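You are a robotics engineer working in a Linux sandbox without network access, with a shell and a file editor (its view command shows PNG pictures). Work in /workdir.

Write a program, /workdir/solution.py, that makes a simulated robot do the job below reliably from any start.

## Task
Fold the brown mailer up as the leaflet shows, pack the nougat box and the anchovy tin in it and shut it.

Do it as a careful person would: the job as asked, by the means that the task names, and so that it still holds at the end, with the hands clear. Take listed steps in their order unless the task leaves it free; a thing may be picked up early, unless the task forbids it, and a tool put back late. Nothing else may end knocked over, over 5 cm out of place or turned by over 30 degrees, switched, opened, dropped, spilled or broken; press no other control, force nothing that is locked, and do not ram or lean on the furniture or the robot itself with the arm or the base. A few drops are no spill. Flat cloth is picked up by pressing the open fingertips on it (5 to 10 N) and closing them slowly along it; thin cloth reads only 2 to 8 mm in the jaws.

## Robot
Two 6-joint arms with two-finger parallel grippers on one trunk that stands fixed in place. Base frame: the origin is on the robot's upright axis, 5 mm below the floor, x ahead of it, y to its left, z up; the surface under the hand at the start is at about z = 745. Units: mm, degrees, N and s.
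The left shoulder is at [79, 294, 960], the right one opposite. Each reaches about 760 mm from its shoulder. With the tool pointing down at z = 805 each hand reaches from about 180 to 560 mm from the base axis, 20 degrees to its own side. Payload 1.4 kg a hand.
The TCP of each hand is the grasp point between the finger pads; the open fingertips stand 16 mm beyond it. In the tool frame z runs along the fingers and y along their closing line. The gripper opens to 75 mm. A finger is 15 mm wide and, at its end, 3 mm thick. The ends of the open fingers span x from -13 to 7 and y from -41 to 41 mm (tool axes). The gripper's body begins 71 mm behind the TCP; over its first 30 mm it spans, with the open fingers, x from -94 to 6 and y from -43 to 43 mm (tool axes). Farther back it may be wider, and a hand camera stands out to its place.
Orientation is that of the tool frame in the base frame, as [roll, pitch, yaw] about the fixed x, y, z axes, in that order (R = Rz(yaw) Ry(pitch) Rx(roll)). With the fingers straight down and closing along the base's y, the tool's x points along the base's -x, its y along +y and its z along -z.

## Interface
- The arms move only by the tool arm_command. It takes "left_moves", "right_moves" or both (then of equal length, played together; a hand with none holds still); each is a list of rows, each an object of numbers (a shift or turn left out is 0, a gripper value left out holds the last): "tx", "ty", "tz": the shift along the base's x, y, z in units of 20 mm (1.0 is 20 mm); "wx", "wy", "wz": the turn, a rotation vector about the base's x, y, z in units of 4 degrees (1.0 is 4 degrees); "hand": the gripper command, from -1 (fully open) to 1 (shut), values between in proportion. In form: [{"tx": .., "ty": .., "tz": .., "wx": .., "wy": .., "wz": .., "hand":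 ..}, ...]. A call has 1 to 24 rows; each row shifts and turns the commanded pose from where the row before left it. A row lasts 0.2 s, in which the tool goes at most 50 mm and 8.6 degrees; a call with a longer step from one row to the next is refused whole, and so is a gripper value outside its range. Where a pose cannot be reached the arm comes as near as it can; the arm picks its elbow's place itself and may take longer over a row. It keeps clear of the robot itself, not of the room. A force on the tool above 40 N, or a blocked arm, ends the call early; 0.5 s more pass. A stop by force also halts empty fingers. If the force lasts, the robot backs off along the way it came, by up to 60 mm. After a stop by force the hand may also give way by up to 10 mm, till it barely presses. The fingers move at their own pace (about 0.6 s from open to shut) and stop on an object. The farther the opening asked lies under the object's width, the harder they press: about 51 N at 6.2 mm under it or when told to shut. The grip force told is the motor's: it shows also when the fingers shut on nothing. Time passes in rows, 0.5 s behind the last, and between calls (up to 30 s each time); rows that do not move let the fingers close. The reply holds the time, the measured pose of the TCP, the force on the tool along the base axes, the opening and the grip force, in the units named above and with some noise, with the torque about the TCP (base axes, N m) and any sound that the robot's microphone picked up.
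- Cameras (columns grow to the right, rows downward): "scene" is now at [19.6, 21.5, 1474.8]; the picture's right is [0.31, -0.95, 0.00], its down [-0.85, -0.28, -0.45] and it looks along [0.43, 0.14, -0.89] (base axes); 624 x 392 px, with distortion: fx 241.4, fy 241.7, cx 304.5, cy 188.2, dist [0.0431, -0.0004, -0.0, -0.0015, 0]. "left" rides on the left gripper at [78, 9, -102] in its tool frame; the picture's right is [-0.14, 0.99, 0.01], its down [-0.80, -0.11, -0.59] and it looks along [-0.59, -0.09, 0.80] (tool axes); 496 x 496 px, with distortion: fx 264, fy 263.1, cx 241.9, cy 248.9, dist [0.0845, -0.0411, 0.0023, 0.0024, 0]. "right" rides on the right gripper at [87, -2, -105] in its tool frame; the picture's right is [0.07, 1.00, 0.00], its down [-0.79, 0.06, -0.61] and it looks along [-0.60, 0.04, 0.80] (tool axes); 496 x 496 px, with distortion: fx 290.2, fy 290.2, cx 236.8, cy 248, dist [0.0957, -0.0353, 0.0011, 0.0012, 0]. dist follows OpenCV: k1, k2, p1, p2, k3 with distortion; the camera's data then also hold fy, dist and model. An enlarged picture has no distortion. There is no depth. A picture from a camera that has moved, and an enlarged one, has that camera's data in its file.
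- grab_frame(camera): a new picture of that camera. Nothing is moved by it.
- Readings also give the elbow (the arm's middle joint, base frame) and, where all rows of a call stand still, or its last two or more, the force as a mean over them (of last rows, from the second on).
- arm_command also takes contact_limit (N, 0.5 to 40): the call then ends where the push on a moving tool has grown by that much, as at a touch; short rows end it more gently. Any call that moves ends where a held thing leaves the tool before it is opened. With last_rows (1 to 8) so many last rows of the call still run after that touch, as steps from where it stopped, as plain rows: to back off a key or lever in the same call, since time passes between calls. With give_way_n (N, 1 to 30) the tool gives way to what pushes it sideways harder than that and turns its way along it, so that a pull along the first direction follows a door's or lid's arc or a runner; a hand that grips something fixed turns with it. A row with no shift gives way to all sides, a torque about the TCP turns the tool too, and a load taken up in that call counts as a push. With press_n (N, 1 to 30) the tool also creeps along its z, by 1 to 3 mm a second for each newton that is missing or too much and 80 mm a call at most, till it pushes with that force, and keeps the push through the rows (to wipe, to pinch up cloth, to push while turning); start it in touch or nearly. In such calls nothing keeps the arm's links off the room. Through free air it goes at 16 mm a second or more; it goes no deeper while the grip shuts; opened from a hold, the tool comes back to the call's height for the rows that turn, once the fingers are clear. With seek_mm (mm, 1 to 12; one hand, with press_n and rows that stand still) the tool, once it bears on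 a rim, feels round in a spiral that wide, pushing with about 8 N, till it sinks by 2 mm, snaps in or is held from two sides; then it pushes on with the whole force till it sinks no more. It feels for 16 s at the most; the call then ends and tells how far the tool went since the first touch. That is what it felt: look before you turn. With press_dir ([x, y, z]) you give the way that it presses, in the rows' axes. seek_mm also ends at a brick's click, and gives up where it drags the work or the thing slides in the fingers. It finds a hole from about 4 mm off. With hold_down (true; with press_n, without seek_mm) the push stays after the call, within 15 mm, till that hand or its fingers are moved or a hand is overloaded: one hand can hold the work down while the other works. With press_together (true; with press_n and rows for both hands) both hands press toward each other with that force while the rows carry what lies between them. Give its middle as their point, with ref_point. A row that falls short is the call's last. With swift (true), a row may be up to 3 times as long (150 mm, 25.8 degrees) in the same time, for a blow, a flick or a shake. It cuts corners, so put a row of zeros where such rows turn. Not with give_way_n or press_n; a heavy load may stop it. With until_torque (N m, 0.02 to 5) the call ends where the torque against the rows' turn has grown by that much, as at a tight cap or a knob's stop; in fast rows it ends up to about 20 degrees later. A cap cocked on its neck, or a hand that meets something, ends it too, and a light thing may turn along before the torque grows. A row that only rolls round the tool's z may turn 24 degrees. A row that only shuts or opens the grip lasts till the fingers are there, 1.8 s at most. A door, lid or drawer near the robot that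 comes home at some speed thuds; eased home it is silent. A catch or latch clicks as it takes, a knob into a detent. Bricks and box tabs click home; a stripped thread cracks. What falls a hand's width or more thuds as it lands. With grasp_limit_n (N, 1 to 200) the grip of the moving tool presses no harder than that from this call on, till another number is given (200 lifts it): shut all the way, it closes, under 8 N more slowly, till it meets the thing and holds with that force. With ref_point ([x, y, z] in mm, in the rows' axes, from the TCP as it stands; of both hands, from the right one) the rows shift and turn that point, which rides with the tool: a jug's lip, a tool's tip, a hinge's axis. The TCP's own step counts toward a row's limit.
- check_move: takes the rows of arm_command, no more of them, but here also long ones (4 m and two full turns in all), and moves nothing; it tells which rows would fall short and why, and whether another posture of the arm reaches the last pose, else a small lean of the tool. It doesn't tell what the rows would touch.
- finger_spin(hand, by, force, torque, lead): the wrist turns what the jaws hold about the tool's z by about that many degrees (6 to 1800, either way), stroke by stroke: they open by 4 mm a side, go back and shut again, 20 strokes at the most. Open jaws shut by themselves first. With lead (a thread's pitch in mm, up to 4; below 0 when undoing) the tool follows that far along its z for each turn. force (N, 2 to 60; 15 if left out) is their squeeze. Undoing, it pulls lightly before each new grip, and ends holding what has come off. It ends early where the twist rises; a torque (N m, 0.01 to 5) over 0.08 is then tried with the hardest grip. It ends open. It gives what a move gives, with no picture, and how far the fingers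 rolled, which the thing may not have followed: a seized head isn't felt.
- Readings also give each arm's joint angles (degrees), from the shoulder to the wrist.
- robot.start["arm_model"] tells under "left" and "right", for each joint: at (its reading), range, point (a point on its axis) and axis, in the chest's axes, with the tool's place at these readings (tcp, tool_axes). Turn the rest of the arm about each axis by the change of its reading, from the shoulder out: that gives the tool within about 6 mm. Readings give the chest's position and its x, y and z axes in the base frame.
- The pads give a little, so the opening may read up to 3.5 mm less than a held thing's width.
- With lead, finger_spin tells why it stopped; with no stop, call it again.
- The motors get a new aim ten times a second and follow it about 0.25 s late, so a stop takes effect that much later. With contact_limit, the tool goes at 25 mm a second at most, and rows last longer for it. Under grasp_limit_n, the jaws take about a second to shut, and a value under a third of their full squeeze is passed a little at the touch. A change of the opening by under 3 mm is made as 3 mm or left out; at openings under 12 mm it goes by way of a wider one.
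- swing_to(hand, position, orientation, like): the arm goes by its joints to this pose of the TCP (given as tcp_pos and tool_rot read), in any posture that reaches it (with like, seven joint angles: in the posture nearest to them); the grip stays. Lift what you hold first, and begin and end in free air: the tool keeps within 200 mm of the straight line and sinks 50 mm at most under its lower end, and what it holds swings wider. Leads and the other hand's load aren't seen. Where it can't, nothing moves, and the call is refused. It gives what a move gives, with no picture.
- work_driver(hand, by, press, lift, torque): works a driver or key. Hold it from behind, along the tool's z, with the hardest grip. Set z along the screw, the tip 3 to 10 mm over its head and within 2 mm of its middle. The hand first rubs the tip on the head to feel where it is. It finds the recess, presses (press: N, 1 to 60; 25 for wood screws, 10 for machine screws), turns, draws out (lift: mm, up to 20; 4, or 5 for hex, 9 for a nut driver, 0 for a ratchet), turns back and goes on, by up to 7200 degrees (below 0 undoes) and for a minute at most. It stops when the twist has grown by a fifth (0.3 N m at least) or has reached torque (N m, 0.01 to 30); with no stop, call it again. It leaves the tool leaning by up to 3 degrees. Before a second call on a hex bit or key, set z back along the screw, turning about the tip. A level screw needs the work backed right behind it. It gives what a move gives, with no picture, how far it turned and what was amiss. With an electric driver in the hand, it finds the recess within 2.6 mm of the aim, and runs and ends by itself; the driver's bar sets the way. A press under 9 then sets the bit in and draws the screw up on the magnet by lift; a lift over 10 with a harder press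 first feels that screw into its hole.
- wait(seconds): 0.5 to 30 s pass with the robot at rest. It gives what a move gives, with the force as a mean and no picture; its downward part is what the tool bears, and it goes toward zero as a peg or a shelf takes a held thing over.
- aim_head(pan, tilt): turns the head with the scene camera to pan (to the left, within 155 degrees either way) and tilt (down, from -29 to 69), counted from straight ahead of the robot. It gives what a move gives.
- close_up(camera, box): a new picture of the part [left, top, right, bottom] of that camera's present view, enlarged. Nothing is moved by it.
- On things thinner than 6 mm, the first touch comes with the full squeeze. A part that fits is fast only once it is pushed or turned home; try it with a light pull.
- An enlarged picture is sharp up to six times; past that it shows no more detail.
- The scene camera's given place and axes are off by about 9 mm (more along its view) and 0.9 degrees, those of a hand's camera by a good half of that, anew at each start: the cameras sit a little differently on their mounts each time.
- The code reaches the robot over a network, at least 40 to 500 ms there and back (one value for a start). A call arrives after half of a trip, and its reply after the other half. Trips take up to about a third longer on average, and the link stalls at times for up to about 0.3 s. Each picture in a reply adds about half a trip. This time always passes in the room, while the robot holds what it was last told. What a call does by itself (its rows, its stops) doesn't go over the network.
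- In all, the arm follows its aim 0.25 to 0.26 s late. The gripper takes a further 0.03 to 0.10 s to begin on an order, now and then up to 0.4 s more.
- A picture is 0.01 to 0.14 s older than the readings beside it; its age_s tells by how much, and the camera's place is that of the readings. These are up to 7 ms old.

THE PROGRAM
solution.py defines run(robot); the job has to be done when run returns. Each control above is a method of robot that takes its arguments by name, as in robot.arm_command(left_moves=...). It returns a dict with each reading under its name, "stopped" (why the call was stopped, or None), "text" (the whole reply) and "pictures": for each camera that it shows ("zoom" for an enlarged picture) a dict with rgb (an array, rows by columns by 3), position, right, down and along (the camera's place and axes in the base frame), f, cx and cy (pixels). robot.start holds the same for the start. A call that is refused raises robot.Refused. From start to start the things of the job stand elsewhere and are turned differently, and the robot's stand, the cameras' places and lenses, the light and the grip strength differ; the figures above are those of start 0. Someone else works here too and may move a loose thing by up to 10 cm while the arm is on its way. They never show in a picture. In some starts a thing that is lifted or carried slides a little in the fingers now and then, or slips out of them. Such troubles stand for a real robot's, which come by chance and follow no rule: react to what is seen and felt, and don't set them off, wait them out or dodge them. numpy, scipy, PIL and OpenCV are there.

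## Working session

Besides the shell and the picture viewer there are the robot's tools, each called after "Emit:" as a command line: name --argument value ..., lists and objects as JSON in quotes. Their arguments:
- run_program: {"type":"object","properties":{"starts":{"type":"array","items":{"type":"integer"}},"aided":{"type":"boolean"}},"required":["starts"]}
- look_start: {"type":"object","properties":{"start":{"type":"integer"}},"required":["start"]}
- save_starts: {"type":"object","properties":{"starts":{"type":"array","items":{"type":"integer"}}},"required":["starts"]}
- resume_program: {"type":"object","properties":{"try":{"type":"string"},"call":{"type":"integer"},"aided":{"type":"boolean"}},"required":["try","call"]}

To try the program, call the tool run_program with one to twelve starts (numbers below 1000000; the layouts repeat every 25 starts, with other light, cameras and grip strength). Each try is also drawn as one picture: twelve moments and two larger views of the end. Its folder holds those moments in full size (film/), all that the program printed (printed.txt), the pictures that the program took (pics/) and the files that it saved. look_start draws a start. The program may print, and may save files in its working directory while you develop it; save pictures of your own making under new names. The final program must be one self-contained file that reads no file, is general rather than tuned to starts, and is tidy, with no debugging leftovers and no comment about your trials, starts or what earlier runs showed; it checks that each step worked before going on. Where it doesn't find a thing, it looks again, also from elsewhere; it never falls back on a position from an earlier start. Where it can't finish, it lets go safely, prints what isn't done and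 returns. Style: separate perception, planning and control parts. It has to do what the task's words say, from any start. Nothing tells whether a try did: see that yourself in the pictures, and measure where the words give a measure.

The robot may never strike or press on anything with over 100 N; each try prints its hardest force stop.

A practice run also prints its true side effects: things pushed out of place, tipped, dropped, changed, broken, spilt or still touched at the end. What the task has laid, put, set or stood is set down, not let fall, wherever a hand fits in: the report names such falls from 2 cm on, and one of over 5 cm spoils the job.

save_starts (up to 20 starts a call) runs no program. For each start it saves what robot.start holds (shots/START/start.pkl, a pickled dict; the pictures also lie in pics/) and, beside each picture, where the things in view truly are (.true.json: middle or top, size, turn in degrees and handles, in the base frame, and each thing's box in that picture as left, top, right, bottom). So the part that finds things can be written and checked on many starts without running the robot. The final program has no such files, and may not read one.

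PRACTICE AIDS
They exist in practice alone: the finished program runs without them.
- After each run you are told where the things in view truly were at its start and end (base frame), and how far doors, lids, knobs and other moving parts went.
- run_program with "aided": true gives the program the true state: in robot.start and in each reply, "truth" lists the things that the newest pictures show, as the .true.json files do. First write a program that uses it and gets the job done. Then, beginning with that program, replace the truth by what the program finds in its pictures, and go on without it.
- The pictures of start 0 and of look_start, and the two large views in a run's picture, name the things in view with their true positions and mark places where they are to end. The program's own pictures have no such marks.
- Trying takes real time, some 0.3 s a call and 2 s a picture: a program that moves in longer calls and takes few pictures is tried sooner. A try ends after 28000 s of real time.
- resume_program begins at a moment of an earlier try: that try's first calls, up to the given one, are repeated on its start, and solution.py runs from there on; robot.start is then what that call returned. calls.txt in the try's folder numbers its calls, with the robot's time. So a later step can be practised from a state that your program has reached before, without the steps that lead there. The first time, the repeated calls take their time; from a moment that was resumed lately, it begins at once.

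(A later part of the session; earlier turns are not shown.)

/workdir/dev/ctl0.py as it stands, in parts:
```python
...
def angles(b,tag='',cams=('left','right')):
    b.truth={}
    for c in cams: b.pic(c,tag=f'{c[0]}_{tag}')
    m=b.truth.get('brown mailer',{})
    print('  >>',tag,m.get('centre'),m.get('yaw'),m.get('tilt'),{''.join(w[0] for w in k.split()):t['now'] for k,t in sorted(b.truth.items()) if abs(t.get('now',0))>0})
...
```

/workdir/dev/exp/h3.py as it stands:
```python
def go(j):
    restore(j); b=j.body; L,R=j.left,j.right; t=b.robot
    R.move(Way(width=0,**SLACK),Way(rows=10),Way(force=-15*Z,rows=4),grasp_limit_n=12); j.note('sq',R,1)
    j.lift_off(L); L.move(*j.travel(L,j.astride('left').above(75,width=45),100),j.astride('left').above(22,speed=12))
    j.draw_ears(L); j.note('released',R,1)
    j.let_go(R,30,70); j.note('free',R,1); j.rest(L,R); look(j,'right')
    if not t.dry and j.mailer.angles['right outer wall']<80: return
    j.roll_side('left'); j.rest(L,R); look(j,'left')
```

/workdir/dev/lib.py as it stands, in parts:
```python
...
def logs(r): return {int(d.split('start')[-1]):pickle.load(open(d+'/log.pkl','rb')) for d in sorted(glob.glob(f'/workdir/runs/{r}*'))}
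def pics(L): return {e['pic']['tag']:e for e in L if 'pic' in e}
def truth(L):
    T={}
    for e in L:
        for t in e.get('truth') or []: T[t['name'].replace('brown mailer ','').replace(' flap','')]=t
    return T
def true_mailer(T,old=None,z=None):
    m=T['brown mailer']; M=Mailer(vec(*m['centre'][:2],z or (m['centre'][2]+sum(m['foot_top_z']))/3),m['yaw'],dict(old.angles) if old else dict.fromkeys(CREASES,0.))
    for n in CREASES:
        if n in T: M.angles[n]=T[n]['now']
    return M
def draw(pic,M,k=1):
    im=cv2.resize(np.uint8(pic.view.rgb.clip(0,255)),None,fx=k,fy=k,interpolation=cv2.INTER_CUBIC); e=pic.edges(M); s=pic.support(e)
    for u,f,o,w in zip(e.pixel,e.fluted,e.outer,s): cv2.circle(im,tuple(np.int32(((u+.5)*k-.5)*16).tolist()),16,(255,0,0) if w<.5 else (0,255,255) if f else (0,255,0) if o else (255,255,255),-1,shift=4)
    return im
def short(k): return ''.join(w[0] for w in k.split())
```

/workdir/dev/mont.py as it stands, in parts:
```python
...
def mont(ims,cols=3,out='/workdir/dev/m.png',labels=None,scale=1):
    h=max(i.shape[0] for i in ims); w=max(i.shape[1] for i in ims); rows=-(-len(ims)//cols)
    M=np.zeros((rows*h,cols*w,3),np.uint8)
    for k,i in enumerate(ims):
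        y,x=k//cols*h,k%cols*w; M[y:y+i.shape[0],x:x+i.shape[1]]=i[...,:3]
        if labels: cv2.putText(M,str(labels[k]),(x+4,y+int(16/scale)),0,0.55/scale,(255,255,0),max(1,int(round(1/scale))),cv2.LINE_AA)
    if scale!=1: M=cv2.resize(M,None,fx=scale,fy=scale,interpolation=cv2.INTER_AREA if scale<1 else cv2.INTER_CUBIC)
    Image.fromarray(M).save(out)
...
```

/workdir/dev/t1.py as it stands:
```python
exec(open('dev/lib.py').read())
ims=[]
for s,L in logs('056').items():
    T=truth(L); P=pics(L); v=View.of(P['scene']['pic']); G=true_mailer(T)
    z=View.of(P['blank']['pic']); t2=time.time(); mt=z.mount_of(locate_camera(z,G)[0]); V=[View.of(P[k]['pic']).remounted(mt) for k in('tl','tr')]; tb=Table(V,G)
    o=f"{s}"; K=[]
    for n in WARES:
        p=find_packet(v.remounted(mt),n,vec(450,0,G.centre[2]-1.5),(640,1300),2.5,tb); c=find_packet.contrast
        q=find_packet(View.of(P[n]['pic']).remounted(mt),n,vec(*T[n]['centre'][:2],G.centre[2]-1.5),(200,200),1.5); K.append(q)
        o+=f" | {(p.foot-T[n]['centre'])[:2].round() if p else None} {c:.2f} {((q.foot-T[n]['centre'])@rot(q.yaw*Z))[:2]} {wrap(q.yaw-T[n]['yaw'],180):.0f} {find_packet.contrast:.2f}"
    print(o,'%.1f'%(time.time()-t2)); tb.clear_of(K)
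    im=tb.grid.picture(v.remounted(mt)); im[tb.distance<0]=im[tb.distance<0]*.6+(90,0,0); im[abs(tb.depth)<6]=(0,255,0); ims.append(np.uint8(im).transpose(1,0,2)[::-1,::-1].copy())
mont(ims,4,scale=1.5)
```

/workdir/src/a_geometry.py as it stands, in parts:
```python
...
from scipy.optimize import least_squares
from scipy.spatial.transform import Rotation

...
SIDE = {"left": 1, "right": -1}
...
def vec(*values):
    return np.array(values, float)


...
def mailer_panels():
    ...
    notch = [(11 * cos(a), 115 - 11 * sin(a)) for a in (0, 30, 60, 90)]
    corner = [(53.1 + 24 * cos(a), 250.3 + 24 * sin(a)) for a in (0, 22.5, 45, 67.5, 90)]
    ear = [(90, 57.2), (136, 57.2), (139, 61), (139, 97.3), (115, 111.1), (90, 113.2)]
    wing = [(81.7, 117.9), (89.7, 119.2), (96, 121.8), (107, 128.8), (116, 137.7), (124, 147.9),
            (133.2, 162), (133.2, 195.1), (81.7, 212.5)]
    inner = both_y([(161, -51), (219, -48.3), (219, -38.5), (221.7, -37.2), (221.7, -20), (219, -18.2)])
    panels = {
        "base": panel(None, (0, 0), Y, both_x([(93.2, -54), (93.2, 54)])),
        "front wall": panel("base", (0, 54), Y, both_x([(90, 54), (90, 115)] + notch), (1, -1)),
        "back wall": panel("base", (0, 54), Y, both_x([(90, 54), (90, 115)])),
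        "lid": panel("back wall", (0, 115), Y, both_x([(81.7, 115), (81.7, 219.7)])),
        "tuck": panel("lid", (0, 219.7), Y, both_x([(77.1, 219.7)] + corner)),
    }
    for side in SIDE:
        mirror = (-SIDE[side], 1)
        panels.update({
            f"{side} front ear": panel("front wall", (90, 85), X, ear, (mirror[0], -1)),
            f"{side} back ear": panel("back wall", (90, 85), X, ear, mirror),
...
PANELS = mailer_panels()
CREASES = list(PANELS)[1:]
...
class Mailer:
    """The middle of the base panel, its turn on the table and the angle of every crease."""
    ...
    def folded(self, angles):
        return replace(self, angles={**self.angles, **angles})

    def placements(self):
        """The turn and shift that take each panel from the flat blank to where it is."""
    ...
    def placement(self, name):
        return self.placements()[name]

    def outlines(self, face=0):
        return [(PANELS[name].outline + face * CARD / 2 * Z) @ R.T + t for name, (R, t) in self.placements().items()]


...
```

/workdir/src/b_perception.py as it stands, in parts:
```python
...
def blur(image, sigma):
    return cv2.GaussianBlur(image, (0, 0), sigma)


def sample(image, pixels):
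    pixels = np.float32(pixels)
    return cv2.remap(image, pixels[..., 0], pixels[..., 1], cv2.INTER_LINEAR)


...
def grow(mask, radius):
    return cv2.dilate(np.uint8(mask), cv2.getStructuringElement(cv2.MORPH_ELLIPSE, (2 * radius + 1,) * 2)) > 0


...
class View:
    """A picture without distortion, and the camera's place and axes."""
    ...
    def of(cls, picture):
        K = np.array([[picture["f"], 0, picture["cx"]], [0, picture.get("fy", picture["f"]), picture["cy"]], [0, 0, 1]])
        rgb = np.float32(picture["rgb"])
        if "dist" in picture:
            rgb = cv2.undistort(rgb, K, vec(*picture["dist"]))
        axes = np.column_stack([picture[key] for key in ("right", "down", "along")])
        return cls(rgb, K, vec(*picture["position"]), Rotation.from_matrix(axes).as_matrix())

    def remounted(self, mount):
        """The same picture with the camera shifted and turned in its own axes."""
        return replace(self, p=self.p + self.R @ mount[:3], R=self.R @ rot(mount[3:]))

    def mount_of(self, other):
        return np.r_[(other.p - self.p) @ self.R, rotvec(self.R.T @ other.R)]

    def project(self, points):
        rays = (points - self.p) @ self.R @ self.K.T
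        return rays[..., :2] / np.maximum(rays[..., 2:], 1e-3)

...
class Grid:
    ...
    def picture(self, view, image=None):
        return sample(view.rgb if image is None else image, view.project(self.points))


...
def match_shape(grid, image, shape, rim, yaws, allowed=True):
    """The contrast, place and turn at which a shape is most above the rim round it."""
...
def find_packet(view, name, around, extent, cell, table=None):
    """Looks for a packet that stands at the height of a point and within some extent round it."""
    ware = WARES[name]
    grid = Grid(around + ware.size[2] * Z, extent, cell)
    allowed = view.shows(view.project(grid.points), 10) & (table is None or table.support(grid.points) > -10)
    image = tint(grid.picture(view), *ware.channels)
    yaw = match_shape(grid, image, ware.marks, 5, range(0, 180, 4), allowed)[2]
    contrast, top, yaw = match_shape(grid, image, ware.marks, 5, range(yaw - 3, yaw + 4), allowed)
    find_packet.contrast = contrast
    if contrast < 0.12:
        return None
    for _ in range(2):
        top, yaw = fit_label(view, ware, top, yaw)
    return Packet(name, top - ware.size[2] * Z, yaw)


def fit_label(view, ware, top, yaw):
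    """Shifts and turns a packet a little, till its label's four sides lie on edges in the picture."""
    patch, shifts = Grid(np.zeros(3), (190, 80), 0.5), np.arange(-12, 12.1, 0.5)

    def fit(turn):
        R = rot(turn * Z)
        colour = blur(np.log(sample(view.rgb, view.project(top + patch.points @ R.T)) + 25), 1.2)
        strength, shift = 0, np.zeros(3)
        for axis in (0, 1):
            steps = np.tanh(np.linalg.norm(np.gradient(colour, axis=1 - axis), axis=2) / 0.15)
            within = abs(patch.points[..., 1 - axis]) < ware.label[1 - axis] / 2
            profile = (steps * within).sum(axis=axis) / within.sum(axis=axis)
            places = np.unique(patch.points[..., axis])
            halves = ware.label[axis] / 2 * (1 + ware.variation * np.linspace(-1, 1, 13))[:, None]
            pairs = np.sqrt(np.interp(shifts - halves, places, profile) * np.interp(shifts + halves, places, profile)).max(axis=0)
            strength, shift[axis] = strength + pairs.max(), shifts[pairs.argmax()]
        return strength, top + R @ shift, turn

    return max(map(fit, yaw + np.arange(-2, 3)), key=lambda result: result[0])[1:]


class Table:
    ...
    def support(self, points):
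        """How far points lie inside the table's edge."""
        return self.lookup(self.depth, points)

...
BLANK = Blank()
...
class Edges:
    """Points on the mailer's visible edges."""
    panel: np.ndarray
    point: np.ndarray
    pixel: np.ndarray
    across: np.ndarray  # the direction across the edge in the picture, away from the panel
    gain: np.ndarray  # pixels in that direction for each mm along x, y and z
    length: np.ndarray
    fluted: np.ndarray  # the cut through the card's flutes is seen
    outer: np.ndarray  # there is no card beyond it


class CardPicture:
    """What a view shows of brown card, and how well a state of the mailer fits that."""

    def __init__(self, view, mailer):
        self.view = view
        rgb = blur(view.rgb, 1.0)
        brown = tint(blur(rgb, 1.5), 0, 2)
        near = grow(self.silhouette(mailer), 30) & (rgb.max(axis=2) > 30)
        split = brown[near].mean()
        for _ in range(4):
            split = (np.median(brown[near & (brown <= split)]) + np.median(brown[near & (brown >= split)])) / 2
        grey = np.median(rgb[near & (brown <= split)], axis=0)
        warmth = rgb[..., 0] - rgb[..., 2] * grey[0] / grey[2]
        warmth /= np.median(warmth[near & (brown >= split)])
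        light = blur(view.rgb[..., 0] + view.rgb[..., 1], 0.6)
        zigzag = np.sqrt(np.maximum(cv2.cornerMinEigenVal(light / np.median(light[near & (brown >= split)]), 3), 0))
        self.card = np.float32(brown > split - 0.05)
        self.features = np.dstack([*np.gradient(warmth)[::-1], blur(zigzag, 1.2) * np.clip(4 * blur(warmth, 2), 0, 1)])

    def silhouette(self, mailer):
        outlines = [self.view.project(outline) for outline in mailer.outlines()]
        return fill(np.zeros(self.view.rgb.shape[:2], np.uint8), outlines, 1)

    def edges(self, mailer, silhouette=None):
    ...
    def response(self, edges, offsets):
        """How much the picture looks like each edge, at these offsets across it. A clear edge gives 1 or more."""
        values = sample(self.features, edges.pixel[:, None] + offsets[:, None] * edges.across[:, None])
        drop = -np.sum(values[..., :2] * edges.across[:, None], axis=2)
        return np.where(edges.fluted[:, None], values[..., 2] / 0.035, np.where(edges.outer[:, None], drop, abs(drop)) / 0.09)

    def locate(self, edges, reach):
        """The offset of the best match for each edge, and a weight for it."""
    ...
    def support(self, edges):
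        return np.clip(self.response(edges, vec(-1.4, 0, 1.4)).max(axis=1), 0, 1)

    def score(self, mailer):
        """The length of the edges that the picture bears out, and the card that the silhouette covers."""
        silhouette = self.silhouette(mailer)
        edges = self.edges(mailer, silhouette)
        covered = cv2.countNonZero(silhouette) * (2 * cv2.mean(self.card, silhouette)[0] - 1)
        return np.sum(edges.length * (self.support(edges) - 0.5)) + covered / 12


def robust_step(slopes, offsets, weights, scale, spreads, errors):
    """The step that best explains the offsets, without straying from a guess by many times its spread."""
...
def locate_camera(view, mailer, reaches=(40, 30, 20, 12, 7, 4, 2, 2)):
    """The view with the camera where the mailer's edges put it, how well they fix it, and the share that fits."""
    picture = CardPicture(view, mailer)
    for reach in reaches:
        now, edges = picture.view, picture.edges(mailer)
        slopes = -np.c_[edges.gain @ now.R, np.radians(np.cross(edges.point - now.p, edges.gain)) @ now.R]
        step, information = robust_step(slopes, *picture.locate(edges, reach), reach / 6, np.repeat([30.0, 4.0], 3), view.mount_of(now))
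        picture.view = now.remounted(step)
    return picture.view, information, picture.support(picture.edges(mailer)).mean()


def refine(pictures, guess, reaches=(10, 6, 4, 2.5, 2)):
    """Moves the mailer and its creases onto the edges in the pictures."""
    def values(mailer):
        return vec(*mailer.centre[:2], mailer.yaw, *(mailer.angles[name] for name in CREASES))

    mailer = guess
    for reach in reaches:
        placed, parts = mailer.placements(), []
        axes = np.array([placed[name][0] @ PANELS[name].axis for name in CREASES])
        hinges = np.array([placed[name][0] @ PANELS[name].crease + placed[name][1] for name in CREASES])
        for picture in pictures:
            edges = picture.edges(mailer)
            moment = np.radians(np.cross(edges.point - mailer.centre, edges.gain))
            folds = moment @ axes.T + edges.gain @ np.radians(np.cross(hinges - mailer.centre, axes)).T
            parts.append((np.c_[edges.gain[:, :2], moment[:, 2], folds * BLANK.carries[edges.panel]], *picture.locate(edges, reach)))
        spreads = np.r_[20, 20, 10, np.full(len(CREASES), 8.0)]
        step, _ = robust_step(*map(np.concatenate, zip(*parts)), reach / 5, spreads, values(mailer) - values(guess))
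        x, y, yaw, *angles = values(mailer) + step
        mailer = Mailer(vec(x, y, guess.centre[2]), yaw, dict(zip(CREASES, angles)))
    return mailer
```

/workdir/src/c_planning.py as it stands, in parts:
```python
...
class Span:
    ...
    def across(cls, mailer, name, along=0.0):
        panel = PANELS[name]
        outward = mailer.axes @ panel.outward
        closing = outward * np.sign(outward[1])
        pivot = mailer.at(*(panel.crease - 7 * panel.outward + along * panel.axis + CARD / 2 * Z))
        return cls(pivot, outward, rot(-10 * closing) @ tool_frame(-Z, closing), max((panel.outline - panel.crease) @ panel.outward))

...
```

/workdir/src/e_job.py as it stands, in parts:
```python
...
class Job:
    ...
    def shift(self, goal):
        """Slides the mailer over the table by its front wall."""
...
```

View /workdir/dev/m.png

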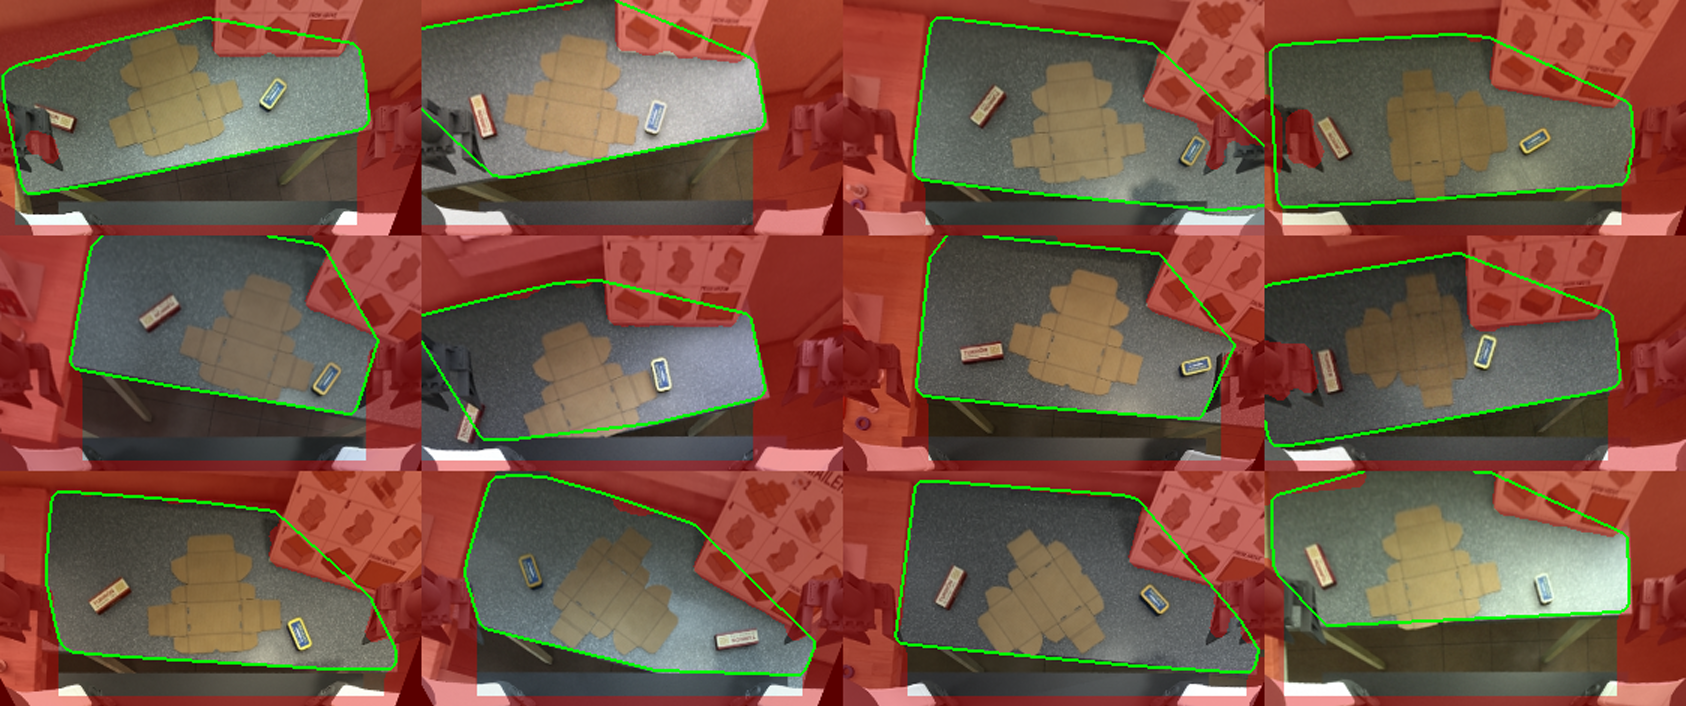

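```bash
cd /workdir && python3 - <<'P'
s=open('src/b_perception.py').read()
s=s.replace('''    yaw = match_shape(grid, image, ware.marks, 5, range(0, 180, 4), allowed)[2]
''','''    image = np.tanh(np.maximum(image - np.median(image[allowed]) - 0.05, 0) / 0.4)
    yaw = match_shape(grid, image, ware.marks, 5, range(0, 180, 4), allowed)[2]
''')
s=s.replace('''            halves = ware.label[axis] / 2 * (1 + ware.variation * np.linspace(-1, 1, 13))[:, None]
            pairs = np.sqrt(np.interp(shifts - halves, places, profile) * np.interp(shifts + halves, places, profile)).max(axis=0)
            strength, shift[axis] = strength + pairs.max(), shifts[pairs.argmax()]
''','''            sides = np.outer((-0.5, 0.5), (ware.label[axis], ware.size[axis])).reshape(4, 1, 1) * scales
            fits = np.log(np.interp(shifts + sides, places, profile) + 0.05).sum(axis=0).max(axis=0)
            strength, shift[axis] = strength + fits.max(), shifts[fits.argmax()]
''').replace('''np.arange(-12, 12.1, 0.5)
''','''np.arange(-14, 14.1, 0.5)
    scales = 1 + ware.variation * np.linspace(-1, 1, 25)[:, None]
''').replace("till its label's four sides lie on edges","till its own sides and its label's lie on edges")
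open('src/b_perception.py','w').write(s)
P
python3 dev/t1.py
cat > dev/t2.py <<'P'
exec(open('dev/lib.py').read())
L=logs('005')[16]; P=pics(L); G=Mailer(vec(385,-4,736.3),-90); z=View.of(P['blank0']['pic']); mt=z.mount_of(locate_camera(z,G)[0]); print(mt)
ims=[]; M=G
for r in('041','049','051','055'):
    L=logs(r)[16]
    for i,e in enumerate(L):
        if 'pic' in e and e['pic']['tag'].startswith('s_'):
            M=true_mailer(truth(L[max(0,i-3):i+1]),M,736.3); t0=time.time(); p=CardPicture(View.of(e['pic']).remounted(mt),M); F=refine([p],M); E=p.edges(F); R=p.response(E,vec(-1,0,1)).max(1)
            print(e['pic']['tag'],(F.centre-M.centre)[:2],'%.1f'%(F.yaw-M.yaw),' '.join(f'{short(n)}{F.angles[n]-M.angles[n]:+.1f}' for n in CREASES if abs(F.angles[n]-M.angles[n])>(.7 if n in('front wall','back wall') else 2)),'| sup %.2f'%p.support(E).mean(),[round(float(np.median(R[k])),1) for k in(E.fluted,E.outer&~E.fluted,~E.outer&~E.fluted)],'%.2f'%(time.time()-t0))
            if e['pic']['tag'][2:] in('ears','wingr','tuck','shut'): ims.append(draw(p,F,2)[:,150:1100])
mont(ims,2)
P
python3 dev/t2.py
```

```text
26 | [ 1. -1.] 0.36 [-2.3 -0.1] 0 0.50 | [-3.  6.] 0.52 [ 1.4 -1.7] 0 0.62 1.7
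27 | [-2. -3.] 0.45 [-3.4 -2.4] 1 0.66 | [2. 3.] 0.40 [-1.  -1.9] 0 0.52 1.7
28 | [1. 1.] 0.31 [0.1 1.2] 1 0.64 | [-3.  7.] 0.38 [ 1.5 -3.1] 0 0.57 1.7
29 | [ 1. -1.] 0.40 [-0.3 -1.3] -1 0.65 | [1. 0.] 0.33 [-0.8 -0.2] 0 0.57 1.7
30 | [0. 1.] 0.24 [0.3 2.9] 0 0.61 | [1. 3.] 0.29 [ 0.9 -1.7] 0 0.48 1.7
31 | [-4. -0.] 0.26 [21.7  3.2] 1 0.52 | [2. 3.] 0.50 [1.3 2. ] 0 0.51 1.6
32 | [ 3. -3.] 0.36 [-2.7 -1.6] -1 0.62 | [-3.  8.] 0.35 [2.8 1.5] -1 0.55 1.6
35 | [3. 1.] 0.34 [ 1.4 -0.7] 0 0.62 | [0. 1.] 0.40 [0.9 0.4] 0 0.55 1.6
37 | [ 1. -1.] 0.36 [-2.2  0.9] 0 0.62 | [0. 3.] 0.53 [0.6 1.9] 0 0.66 1.6
38 | [-0.  5.] 0.43 [3.4 0.6] 0 0.60 | [ 2. -0.] 0.45 [ 0.5 -1.4] 0 0.62 1.7
40 | [ 1. -1.] 0.30 [-1.   2.9] 0 0.57 | [1. 0.] 0.33 [-0.5 -1.1] 0 0.62 1.7
43 | [-0. -2.] 0.33 [-15.5  -1. ] 0 0.61 | [-2.  6.] 0.40 [1.9 1.4] 0 0.49 1.6
[ 2.  11.8  3.5  0.1  0.4  0.5]
s_front [0.3 0.2] -0.7 bw-1.4 l+2.1 t-2.1 lbe-2.7 llw-2.6 rfe-3.3 | sup 0.87 [2.8, 2.5, 0.4] 0.05
s_back [0.  0.2] -0.6 fw-0.8 riw+2.3 | sup 0.74 [2.6, 2.4, 0.4] 0.05
s_B [ 0.4 -0.5] -0.9 fw+1.1 bw-5.8 t-4.7 lbe+3.1 | sup 0.81 [3.2, 2.6, 0.4] 0.06
s_ears [ 0.6 -0.2] -0.8 fw-4.4 bw-6.0 t-4.5 | sup 0.76 [3.8, 2.8, 0.4] 0.06
s_left [ 0.9 -0.7] -0.8 fw-4.4 bw-8.7 t-4.4 llw-2.1 | sup 0.77 [3.7, 2.8, 0.4] 0.06
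s_right [ 0.5 -0.4] -1.0 fw-4.5 bw-6.0 t-4.3 rwt+3.6 | sup 0.80 [3.6, 2.8, 0.5] 0.05
s_right [ 1.2 -1.2] -0.3 fw-5.1 t-4.3 | sup 0.80 [3.8, 2.7, 0.5] 0.05
s_left [ 1.5 -0.5] -0.7 fw-5.6 t-4.5 rfe-2.6 rbe-2.1 rwt+3.2 riw+4.6 | sup 0.80 [3.9, 2.7, 0.5] 0.05
s_pressed [ 1.3 -1.4] -0.3 fw-1.5 bw+3.9 t-2.6 rwt+3.1 riw+2.2 | sup 0.82 [3.9, 2.6, 0.6] 0.05
s_wingl [ 1.4 -1.8] 0.0 fw-1.7 bw+4.6 t+2.9 rwt+2.7 rlw-2.7 | sup 0.79 [4.1, 1.5, 0.6] 0.05
s_wingr [ 1.2 -1.7] 0.1 fw-1.6 bw+4.4 lfe+2.3 low-3.1 rwt+3.2 rlw-3.1 | sup 0.78 [3.9, 1.5, 0.5] 0.05
s_C [ 0.8 -0.5] -0.9 bw+1.8 l-3.5 t+3.8 llw-3.0 rwt-3.5 | sup 0.80 [4.6, 1.9, 0.8] 0.05
s_tuck [ 0.9 -0.4] -1.0 llw-2.3 row+2.0 rwt-3.5 | sup 0.80 [6.2, 2.1, 0.8] 0.05
s_packed [ 0.7 -0.4] -0.9 t+2.4 llw-2.3 row+2.1 rwt-3.6 | sup 0.84 [8.0, 2.3, 1.0] 0.05
s_in [ 1.3 -0. ] -0.9 bw+0.8 t-2.4 | sup 0.70 [4.0, 1.3, 0.7] 0.05
s_shut [ 1.  -0.5] -0.9 row+2.5 rwt-3.5 | sup 0.91 [4.4, 1.2, 1.1] 0.05
```

View /workdir/dev/m.png

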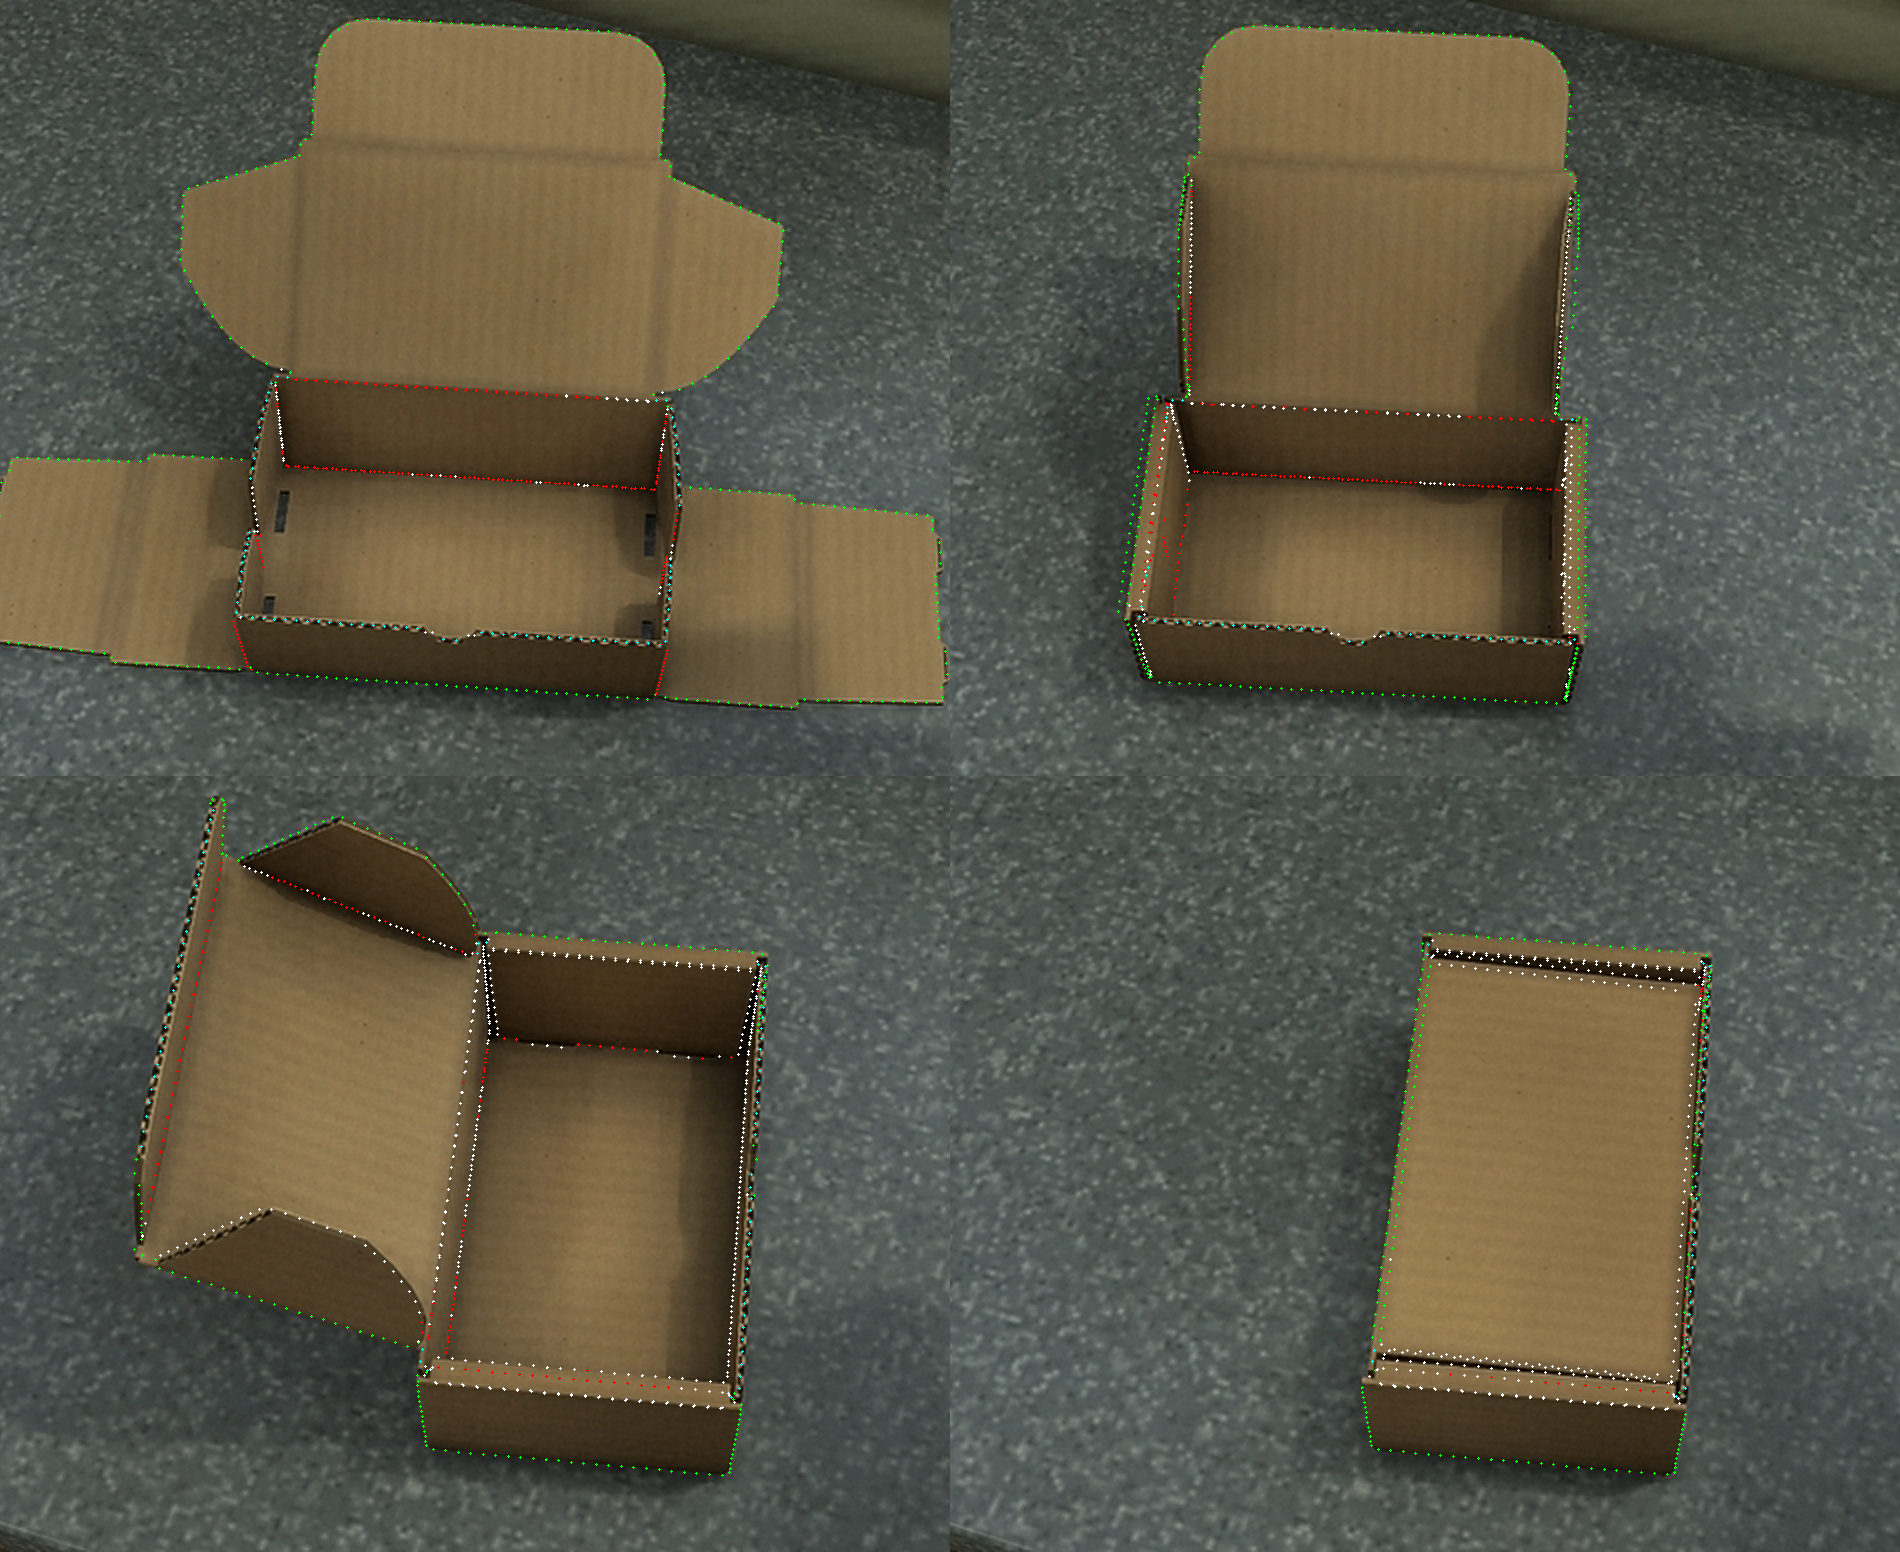

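```bash
cd /workdir && python3 - <<'P'
s=open('src/b_perception.py').read()
s=s.replace("values[..., 2] / 0.035, np.where(edges.outer[:, None], drop, abs(drop)) / 0.09)","values[..., 4] / 0.07, np.where(edges.outer[:, None], drop / 0.1, step / 0.04))")
s=s.replace('''        return np.where(edges.fluted''','''        step = abs(np.sum(values[..., 2:4] * edges.across[:, None], axis=2))
        return np.where(edges.fluted''')
s=s.replace('''        self.features = np.dstack([*np.gradient(warmth)[::-1], blur(zigzag, 1.2) * np.clip(4 * blur(warmth, 2), 0, 1)])''','''        on_card = np.clip(4 * blur(warmth, 2), 0, 1)
        shading = np.gradient(np.log(blur(light, 0.9) + 40))[::-1]
        self.features = [*np.gradient(warmth)[::-1], *(on_card * feature for feature in (*shading, blur(zigzag, 1.2)))]''')
s=s.replace('''        values = sample(self.features, edges.pixel[:, None] + offsets[:, None] * edges.across[:, None])
''','''        pixels = edges.pixel[:, None] + offsets[:, None] * edges.across[:, None]
        values = np.dstack([sample(feature, pixels) for feature in self.features])
''')
open('src/b_perception.py','w').write(s)
P
cat > dev/t2.py <<'P'
exec(open('dev/lib.py').read())
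L=logs('005')[16]; P=pics(L); G=Mailer(vec(385,-4,736.3),-89.6); z=View.of(P['blank0']['pic']); mt=z.mount_of(locate_camera(z,G)[0]); T0=truth(L)
c0={n:(vec(*T0[n]['centre'])-G.centre)@G.axes*(1,1,0) for n in CREASES}; D={}
ims=[]; M=G
for r in('041','049','051','055'):
    L=logs(r)[16]
    for i,e in enumerate(L):
        if 'pic' in e and e['pic']['tag'].startswith('s_'):
            T=truth(L[max(0,i-3):i+1]); M=true_mailer(truth(L[:i+1]),M,736.3); t0=time.time(); p=CardPicture(View.of(e['pic']).remounted(mt),M); F=refine([p],M); E=p.edges(F); R=p.response(E,vec(-1,0,1)).max(1)
            print(e['pic']['tag'],(F.centre-M.centre)[:2],'%.1f'%(F.yaw-M.yaw),' '.join(f'{short(n)}{F.angles[n]-M.angles[n]:+.1f}' for n in CREASES if n in T and abs(F.angles[n]-M.angles[n])>(0 if n in('front wall','back wall') else 2)),'| sup %.2f'%p.support(E).mean(),[round(float(np.median(R[k])),1) for k in(E.fluted,E.outer&~E.fluted,~E.outer&~E.fluted)])
            for n in('front wall','back wall','left outer wall','right outer wall'):
                if n in T and M.angles[n]>70: Rn,t=M.placement(n); D.setdefault(n,[]).append((T[n]['centre']-(Rn@c0[n]+t))@M.axes)
for n in D: print(n,np.mean(D[n],0))
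P
python3 dev/t2.py
```

```text
s_front [0.1 0.6] -0.3 fw-0.9 bw-1.8 l+2.6 t-2.1 lbe-2.9 low-2.5 llw-2.6 | sup 0.93 [1.4, 2.2, 2.0]
s_back [-0.2  0.3] -0.2 fw-0.7 bw+0.4 t+2.0 | sup 0.92 [1.3, 2.1, 1.4]
s_B [ 0.  -0.1] -0.5  | sup 0.98 [1.6, 2.3, 2.2]
s_ears [-0.4  0.2] -0.4  | sup 0.99 [1.9, 2.5, 2.4]
s_left [-0.2 -0.3] -0.4  | sup 0.99 [1.9, 2.5, 2.2]
s_right [-0.5 -0.1] -0.6 rwt+2.5 riw-3.1 | sup 0.98 [1.8, 2.5, 2.6]
s_right [ 0.7 -1. ] 0.2  | sup 0.98 [1.9, 2.5, 2.9]
s_left [ 1.4 -0.1] -0.3 rfe-2.3 rwt+4.3 riw+3.1 | sup 0.96 [2.0, 2.4, 2.7]
s_pressed [ 1.2 -1. ] 0.1 fw-1.5 rwt+4.1 | sup 0.96 [2.0, 2.3, 2.5]
s_wingl [ 1.3 -1.3] 0.4 fw-1.6 rwt+2.2 | sup 0.96 [2.0, 1.3, 2.7]
s_wingr [ 1.1 -0.9] 0.5 fw-1.6 rwt+3.8 | sup 0.96 [2.1, 1.3, 2.4]
s_C [0.6 0.1] -0.4 fw-0.2 bw+0.8 t+3.6 llw-2.6 | sup 0.96 [2.3, 1.7, 2.3]
s_tuck [1.1 0.1] -0.5 fw-0.1 bw-0.4 t+2.1 llw-2.5 | sup 0.94 [3.1, 1.8, 2.0]
s_packed [0.7 0.1] -0.4 fw+0.0 bw-0.3 llw-2.5 | sup 0.94 [4.0, 2.0, 2.4]
s_in [1.4 0.4] -0.4 fw+0.1 bw+0.9 t-2.4 | sup 0.77 [2.0, 1.2, 1.6]
s_shut [ 1.  -0.1] -0.5 fw+0.1 bw+0.2 | sup 0.93 [2.2, 1.0, 4.3]
front wall [-0.4  0.1 -1.3]
back wall [-0.   0.4  0.7]
right outer wall [ 0.4  0.9 -0.1]
left outer wall [ 0.3  0.5 -0.1]
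```

```bash
cd /workdir && python3 - <<'P'
s=open('src/b_perception.py').read()
s=s.replace("step / 0.04))","step / 0.06))")
s+='''def slid_onto_card(picture, guess):
    """The guess, slid and turned over the table to where its silhouette best covers the card."""
    view, fits = picture.view, []
    card = cv2.resize(picture.card, None, fx=0.25, fy=0.25, interpolation=cv2.INTER_AREA)
    card = cv2.copyMakeBorder(card, 36, 36, 36, 36, cv2.BORDER_CONSTANT, value=0.5)
    slopes = (view.project(guess.centre + [X, Y]) - view.project(guess.centre)).T
    for turn in range(-40, 41, 4):
        turned = replace(guess, yaw=guess.yaw + turn)
        inside = picture.silhouette(turned)[2::4, 2::4]
        _, fit, _, place = cv2.minMaxLoc(cv2.matchTemplate(card - 0.5, np.float32(2.0 * inside - grow(inside, 4)), cv2.TM_CCORR))
        fits.append((fit, replace(turned, centre=guess.centre + vec(*np.linalg.solve(slopes, 4 * (vec(*place) - 36)), 0))))
    return max(fits, key=lambda pair: pair[0])[1]


def other_folds(mailer, crease):
    """Series of states with one crease at other angles. In the second the next panel keeps its direction."""
    following = [name for name in CREASES if PANELS[name].parent == crease and PANELS[name].axis @ PANELS[crease].axis > 0.9]
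    for counter in [[]] + [following] * len(following):
        states = [mailer.folded({crease: angle, **{name: mailer.angles[name] + mailer.angles[crease] - angle for name in counter}})
                  for angle in range(-90, 150, 4)]
        yield [state for state in states if np.vstack(state.outlines())[:, 2].min() > mailer.centre[2] - 12]


def track(picture, guesses, moved=()):
    """The state of the mailer that best fits the picture, and the share of its edges that are borne out."""
    def merit(mailer):
        return picture.score(mailer) - min(sum(abs(mailer.angles[name] - guess.angles[name]) for name in CREASES) for guess in guesses) / 2

    best = max((refine([picture], start) for guess in guesses for start in (guess, slid_onto_card(picture, guess))), key=merit)
    for _ in range(3):
        before = merit(best)
        for index, crease in enumerate(CREASES):
            edges = picture.edges(best)
            own = BLANK.carries[edges.panel, index]
            if crease in moved or np.sum((edges.length * (0.85 - picture.support(edges)))[own]) > 0:
                starts = [max(states, key=merit) for states in other_folds(best, crease) if states]
                best = max([best] + [refine([picture], start) for start in starts], key=merit)
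        if merit(best) < before + 15:
            break
    edges = picture.edges(best)
    return best, np.average(picture.support(edges), weights=edges.length)


'''
open('src/b_perception.py','w').write(s)
P
cat > dev/t3.py <<'P'
exec(open('dev/lib.py').read())
L=logs('005')[16]; P=pics(L); G=Mailer(vec(385,-4,736.3),-89.6); z=View.of(P['blank0']['pic']); mt=z.mount_of(locate_camera(z,G)[0])
M=G; rng=np.random.default_rng(int(sys.argv[1])); prev=G
for r in('041','049','055'):
    L=logs(r)[16]
    for i,e in enumerate(L):
        if 'pic' in e and e['pic']['tag'].startswith('s_') and e['pic']['tag']!='s_in':
            M=true_mailer(truth(L[:i+1]),M,736.3); v=View.of(e['pic']).remounted(mt); p=CardPicture(v,M); F=refine([p],refine([p],M))
            ch=[n for n in CREASES if abs(F.angles[n]-prev.angles[n])>12]; mv=[n for n in ch if 'ear' not in n or e['pic']['tag']=='s_ears']
            for k in range(2):
                g=Mailer(F.centre+vec(*rng.normal(0,12,2),0),F.yaw+rng.normal(0,5),{**prev.angles,**{n:F.angles[n]+rng.normal(0,12) for n in mv}})
                t0=time.time(); p=CardPicture(v,g); B,q=track(p,[g,replace(g,angles=prev.angles)],mv)
                print(e['pic']['tag'],(B.centre-F.centre)[:2],'%.1f'%(B.yaw-F.yaw),' '.join(f'{short(n)}{B.angles[n]-F.angles[n]:+.0f}' for n in CREASES if abs(B.angles[n]-F.angles[n])>2),'q%.2f d%.0f t%.1f'%(q,p.score(B)-p.score(F),time.time()-t0))
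            prev=F
P
python3 dev/t3.py 0
```

```text
s_front [-0.  -0.1] 0.0 lwt+14 liw+14 q0.95 d138 t2.8
s_front [-0.  -0.1] 0.0 lwt+14 liw+14 q0.95 d138 t2.8
s_back [0.1 0.1] 0.0 low-3 lwt+24 liw+3 rbe+6 q0.89 d119 t4.2
s_back [ 0.  -0.1] 0.1 lwt+11 liw+13 rbe+6 q0.89 d119 t4.3
s_B [0.1 0. ] 0.0  q0.98 d-4 t0.3
s_B [0.1 0. ] 0.0  q0.98 d-4 t0.3
s_ears [-0. -0.] 0.0  q0.99 d1 t1.3
s_ears [-0.   0.1] -0.0  q0.99 d1 t1.2
s_left [0. 0.] -0.0  q0.99 d3 t0.5
s_left [0. 0.] -0.0  q0.99 d4 t0.5
s_right [ 0.1 -0.1] 0.0 rfe-5 rbe+22 rwt+7 riw-7 q0.98 d114 t5.1
s_right [ 0.1 -0.1] 0.0 rwt+7 riw-7 q0.98 d88 t2.9
s_right [-0.  -0.1] 0.0 rfe-5 rbe-8 rwt+24 riw-18 q0.97 d43 t3.0
s_right [0.1 0.1] -0.0 rfe-8 rbe-9 row+8 rwt-3 riw+16 q0.95 d-51 t3.1
s_left [-0.   0.1] -0.0 lfe-3 lbe-5 lwt+9 liw-9 riw-4 q0.97 d126 t2.6
s_left [-0.  -0.2] 0.1 lfe-3 lbe-10 liw+19 riw-4 q0.94 d42 t3.5
s_wingl [0. 0.] -0.1 l+3 t-8 lfe+2 lwt-5 liw+5 rfe-4 rwt-2 riw+2 q0.96 d-12 t2.2
s_wingl [0. 0.] -0.1 l+3 t-8 lwt-5 liw+5 rfe-5 rwt-4 riw+3 q0.96 d-12 t2.3
s_wingr [-0. -0.] 0.0  q0.95 d39 t0.8
s_wingr [-0.  -0.1] 0.0 lwt-2 liw+7 rwt+2 riw-3 q0.96 d34 t1.5
s_C [-0.6 -0. ] 0.0  q0.90 d41 t1.7
s_C [-0.6 -0. ] 0.0  q0.90 d44 t1.7
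s_tuck [-0.2 -0. ] 0.0 lfe-6 lbe-6 lwt+12 liw-34 rfe-18 q0.89 d142 t5.5
s_tuck [-0.2 -0. ] 0.0 lfe-6 lbe-6 lwt+8 liw-29 rfe-19 q0.89 d149 t5.6
s_packed [-0.2 -0. ] -0.0 lfe-5 lbe-6 lwt-22 liw-8 rfe-19 q0.89 d171 t2.9
s_packed [-0.3 -0. ] -0.0 lfe-5 lbe-6 lwt-22 liw-7 rfe-20 q0.89 d168 t2.9
s_shut [-1.4 -0.3] -0.0 bw-2 t-7 lfe-4 lbe-5 low+9 lwt+16 liw-8 llw-4 rfe-3 riw-12 rlw-53 q0.90 d282 t7.7
s_shut [ 0.1 -0. ] -0.0 l+4 t-12 lwt-25 llw-3 riw-4 q0.96 d192 t3.1
```

```bash
cd /workdir && python3 - <<'P'
s=open('src/b_perception.py').read()
s=s.replace('''    outer: np.ndarray  # there is no card beyond it
''','''    outer: np.ndarray  # there is no card beyond it

    @property
    def share(self):
        """The lengths, shared out where several edges fall on one line in the picture."""
        pairs = cKDTree(self.pixel).query_pairs(9, output_type="ndarray")
        i, j = np.r_[pairs, pairs[:, ::-1]].T
        apart = self.pixel[j] - self.pixel[i]
        near = (1 - np.linalg.norm(apart, axis=1) / 9) * np.exp(-(np.sum(apart * self.across[i], axis=1) / 4.5) ** 2)
        return self.length / np.maximum(1, (self.length + np.bincount(i, near * self.length[j], len(self.length))) / 9)
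''')
s=s.replace("np.sum(edges.length * (self.support(edges) - 0.5))","np.sum(edges.share * (self.support(edges) - 0.6))")
s=s.replace('def refine(pictures, guess, reaches=(10, 6, 4, 2.5, 2)):','def refine(picture, guess, locked=()):')
a=s.index("    for reach in reaches:\n        placed, parts"); b=s.index("        x, y, yaw, *angles")
s=s[:a]+'''    spreads = vec(20, 20, 10, *(0.5 if name in locked else 8 for name in CREASES))
    for reach in (10, 6, 4, 2.5, 2):
        placed, edges = mailer.placements(), picture.edges(mailer)
        axes = np.array([placed[name][0] @ PANELS[name].axis for name in CREASES])
        hinges = np.array([placed[name][0] @ PANELS[name].crease + placed[name][1] for name in CREASES])
        moment = np.radians(np.cross(edges.point - mailer.centre, edges.gain))
        folds = moment @ axes.T + edges.gain @ np.radians(np.cross(hinges - mailer.centre, axes)).T
        slopes = np.c_[edges.gain[:, :2], moment[:, 2], folds * BLANK.carries[edges.panel]]
        step, _ = robust_step(slopes, *picture.locate(edges, reach), reach / 5, spreads, values(mailer) - values(guess))
'''+s[b:]
s=s.replace("refine([picture], start)","refine(picture, start, locked)").replace("def track(picture, guesses, moved=()):","def track(picture, guesses, moved=(), locked=()):")
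s=s.replace("            if crease in moved or np.sum((edges.length * (0.85 - picture.support(edges)))[own]) > 0:","            doubtful = np.sum((edges.length * (0.75 - picture.support(edges)))[own]) > 0\n            if crease in moved or doubtful and crease not in locked:")
open('src/b_perception.py','w').write(s)
s=open('src/a_geometry.py').read()
s=s.replace("from scipy.spatial.transform","from scipy.spatial import cKDTree\nfrom scipy.spatial.transform")
open('src/a_geometry.py','w').write(s)
s=open('dev/t3.py').read()
s=s.replace("refine([p],refine([p],M))","refine(p,refine(p,M))").replace(",mv)",",mv,[n for n in CREASES if n not in mv and n.split()[0] in SIDE and 'wing' not in n and F.angles[n.split()[0]+' outer wall']>80])")
open('dev/t3.py','w').write(s)
P
python3 dev/t3.py 0
```

```text
s_front [-0.  -0.1] 0.0 lwt+14 liw+14 q0.95 d140 t2.8
s_front [-0.  -0.1] 0.0 lwt+14 liw+14 q0.95 d140 t2.8
s_back [0.1 0. ] 0.0 lwt+11 liw+14 rbe+6 q0.89 d117 t4.3
s_back [0.1 0. ] 0.0 lwt+11 liw+14 rbe+6 q0.89 d117 t4.7
s_B [0.1 0. ] 0.0  q0.98 d-3 t0.3
s_B [0.1 0. ] 0.0  q0.98 d-3 t0.3
s_ears [-0. -0.] 0.0  q0.99 d1 t1.3
s_ears [-0.   0.1] -0.0  q0.99 d1 t1.3
s_left [0. 0.] -0.0  q0.99 d2 t0.3
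s_left [0. 0.] -0.0  q0.99 d4 t0.3
s_right [0. 0.] -0.0 rbe-54 q0.98 d3 t4.7
s_right [-0.  0.] -0.0 rwt-3 riw+3 q0.98 d2 t1.5
s_right [-0.1 -0.1] 0.1 rbe-7 rwt+17 riw-17 q0.98 d11 t2.7
s_right [-0. -0.] 0.0 rbe-8 rwt+7 riw-7 q0.98 d6 t3.8
s_left [-0. -0.] 0.0 lbe-5 lwt+9 liw-9 rbe+2 rwt-4 riw-6 q0.96 d29 t1.4
s_left [-0.  -0.3] 0.0 lbe-5 lwt+3 liw+8 rbe+2 rwt-4 riw-6 rlw-2 q0.95 d18 t2.6
s_wingl [-0.   0.7] -0.2 t-7 lwt-11 liw+9 rfe-4 rbe-3 rwt-9 riw-18 rlw+4 q0.96 d-12 t0.8
s_wingl [0.  0.7] -0.2 t-7 lwt-11 liw+9 rfe-4 rbe-3 rwt-9 riw+16 rlw+4 q0.96 d-12 t0.8
s_wingr [-0.  -0.2] 0.0  q0.95 d-4 t0.6
s_wingr [-0.  -0.2] 0.0  q0.96 d-3 t0.6
s_C [-0.8 -0. ] 0.0 l+3 rwt+6 q0.90 d32 t0.6
s_C [-0.8 -0. ] -0.0 l+2 rwt+6 q0.88 d-4 t0.6
s_tuck [0.1 0. ] 0.0  q0.89 d-5 t1.3
s_tuck [0.1 0. ] 0.0  q0.89 d-5 t1.3
s_packed [0.1 0. ] -0.0  q0.88 d-11 t0.3
s_packed [0.1 0. ] 0.0  q0.88 d-8 t0.3
s_shut [0. 0.] 0.0 t+5 llw-3 riw+4 q0.92 d6 t1.8
s_shut [-0.  0.] 0.0 t-6 llw-3 riw+4 q0.93 d2 t1.8
```

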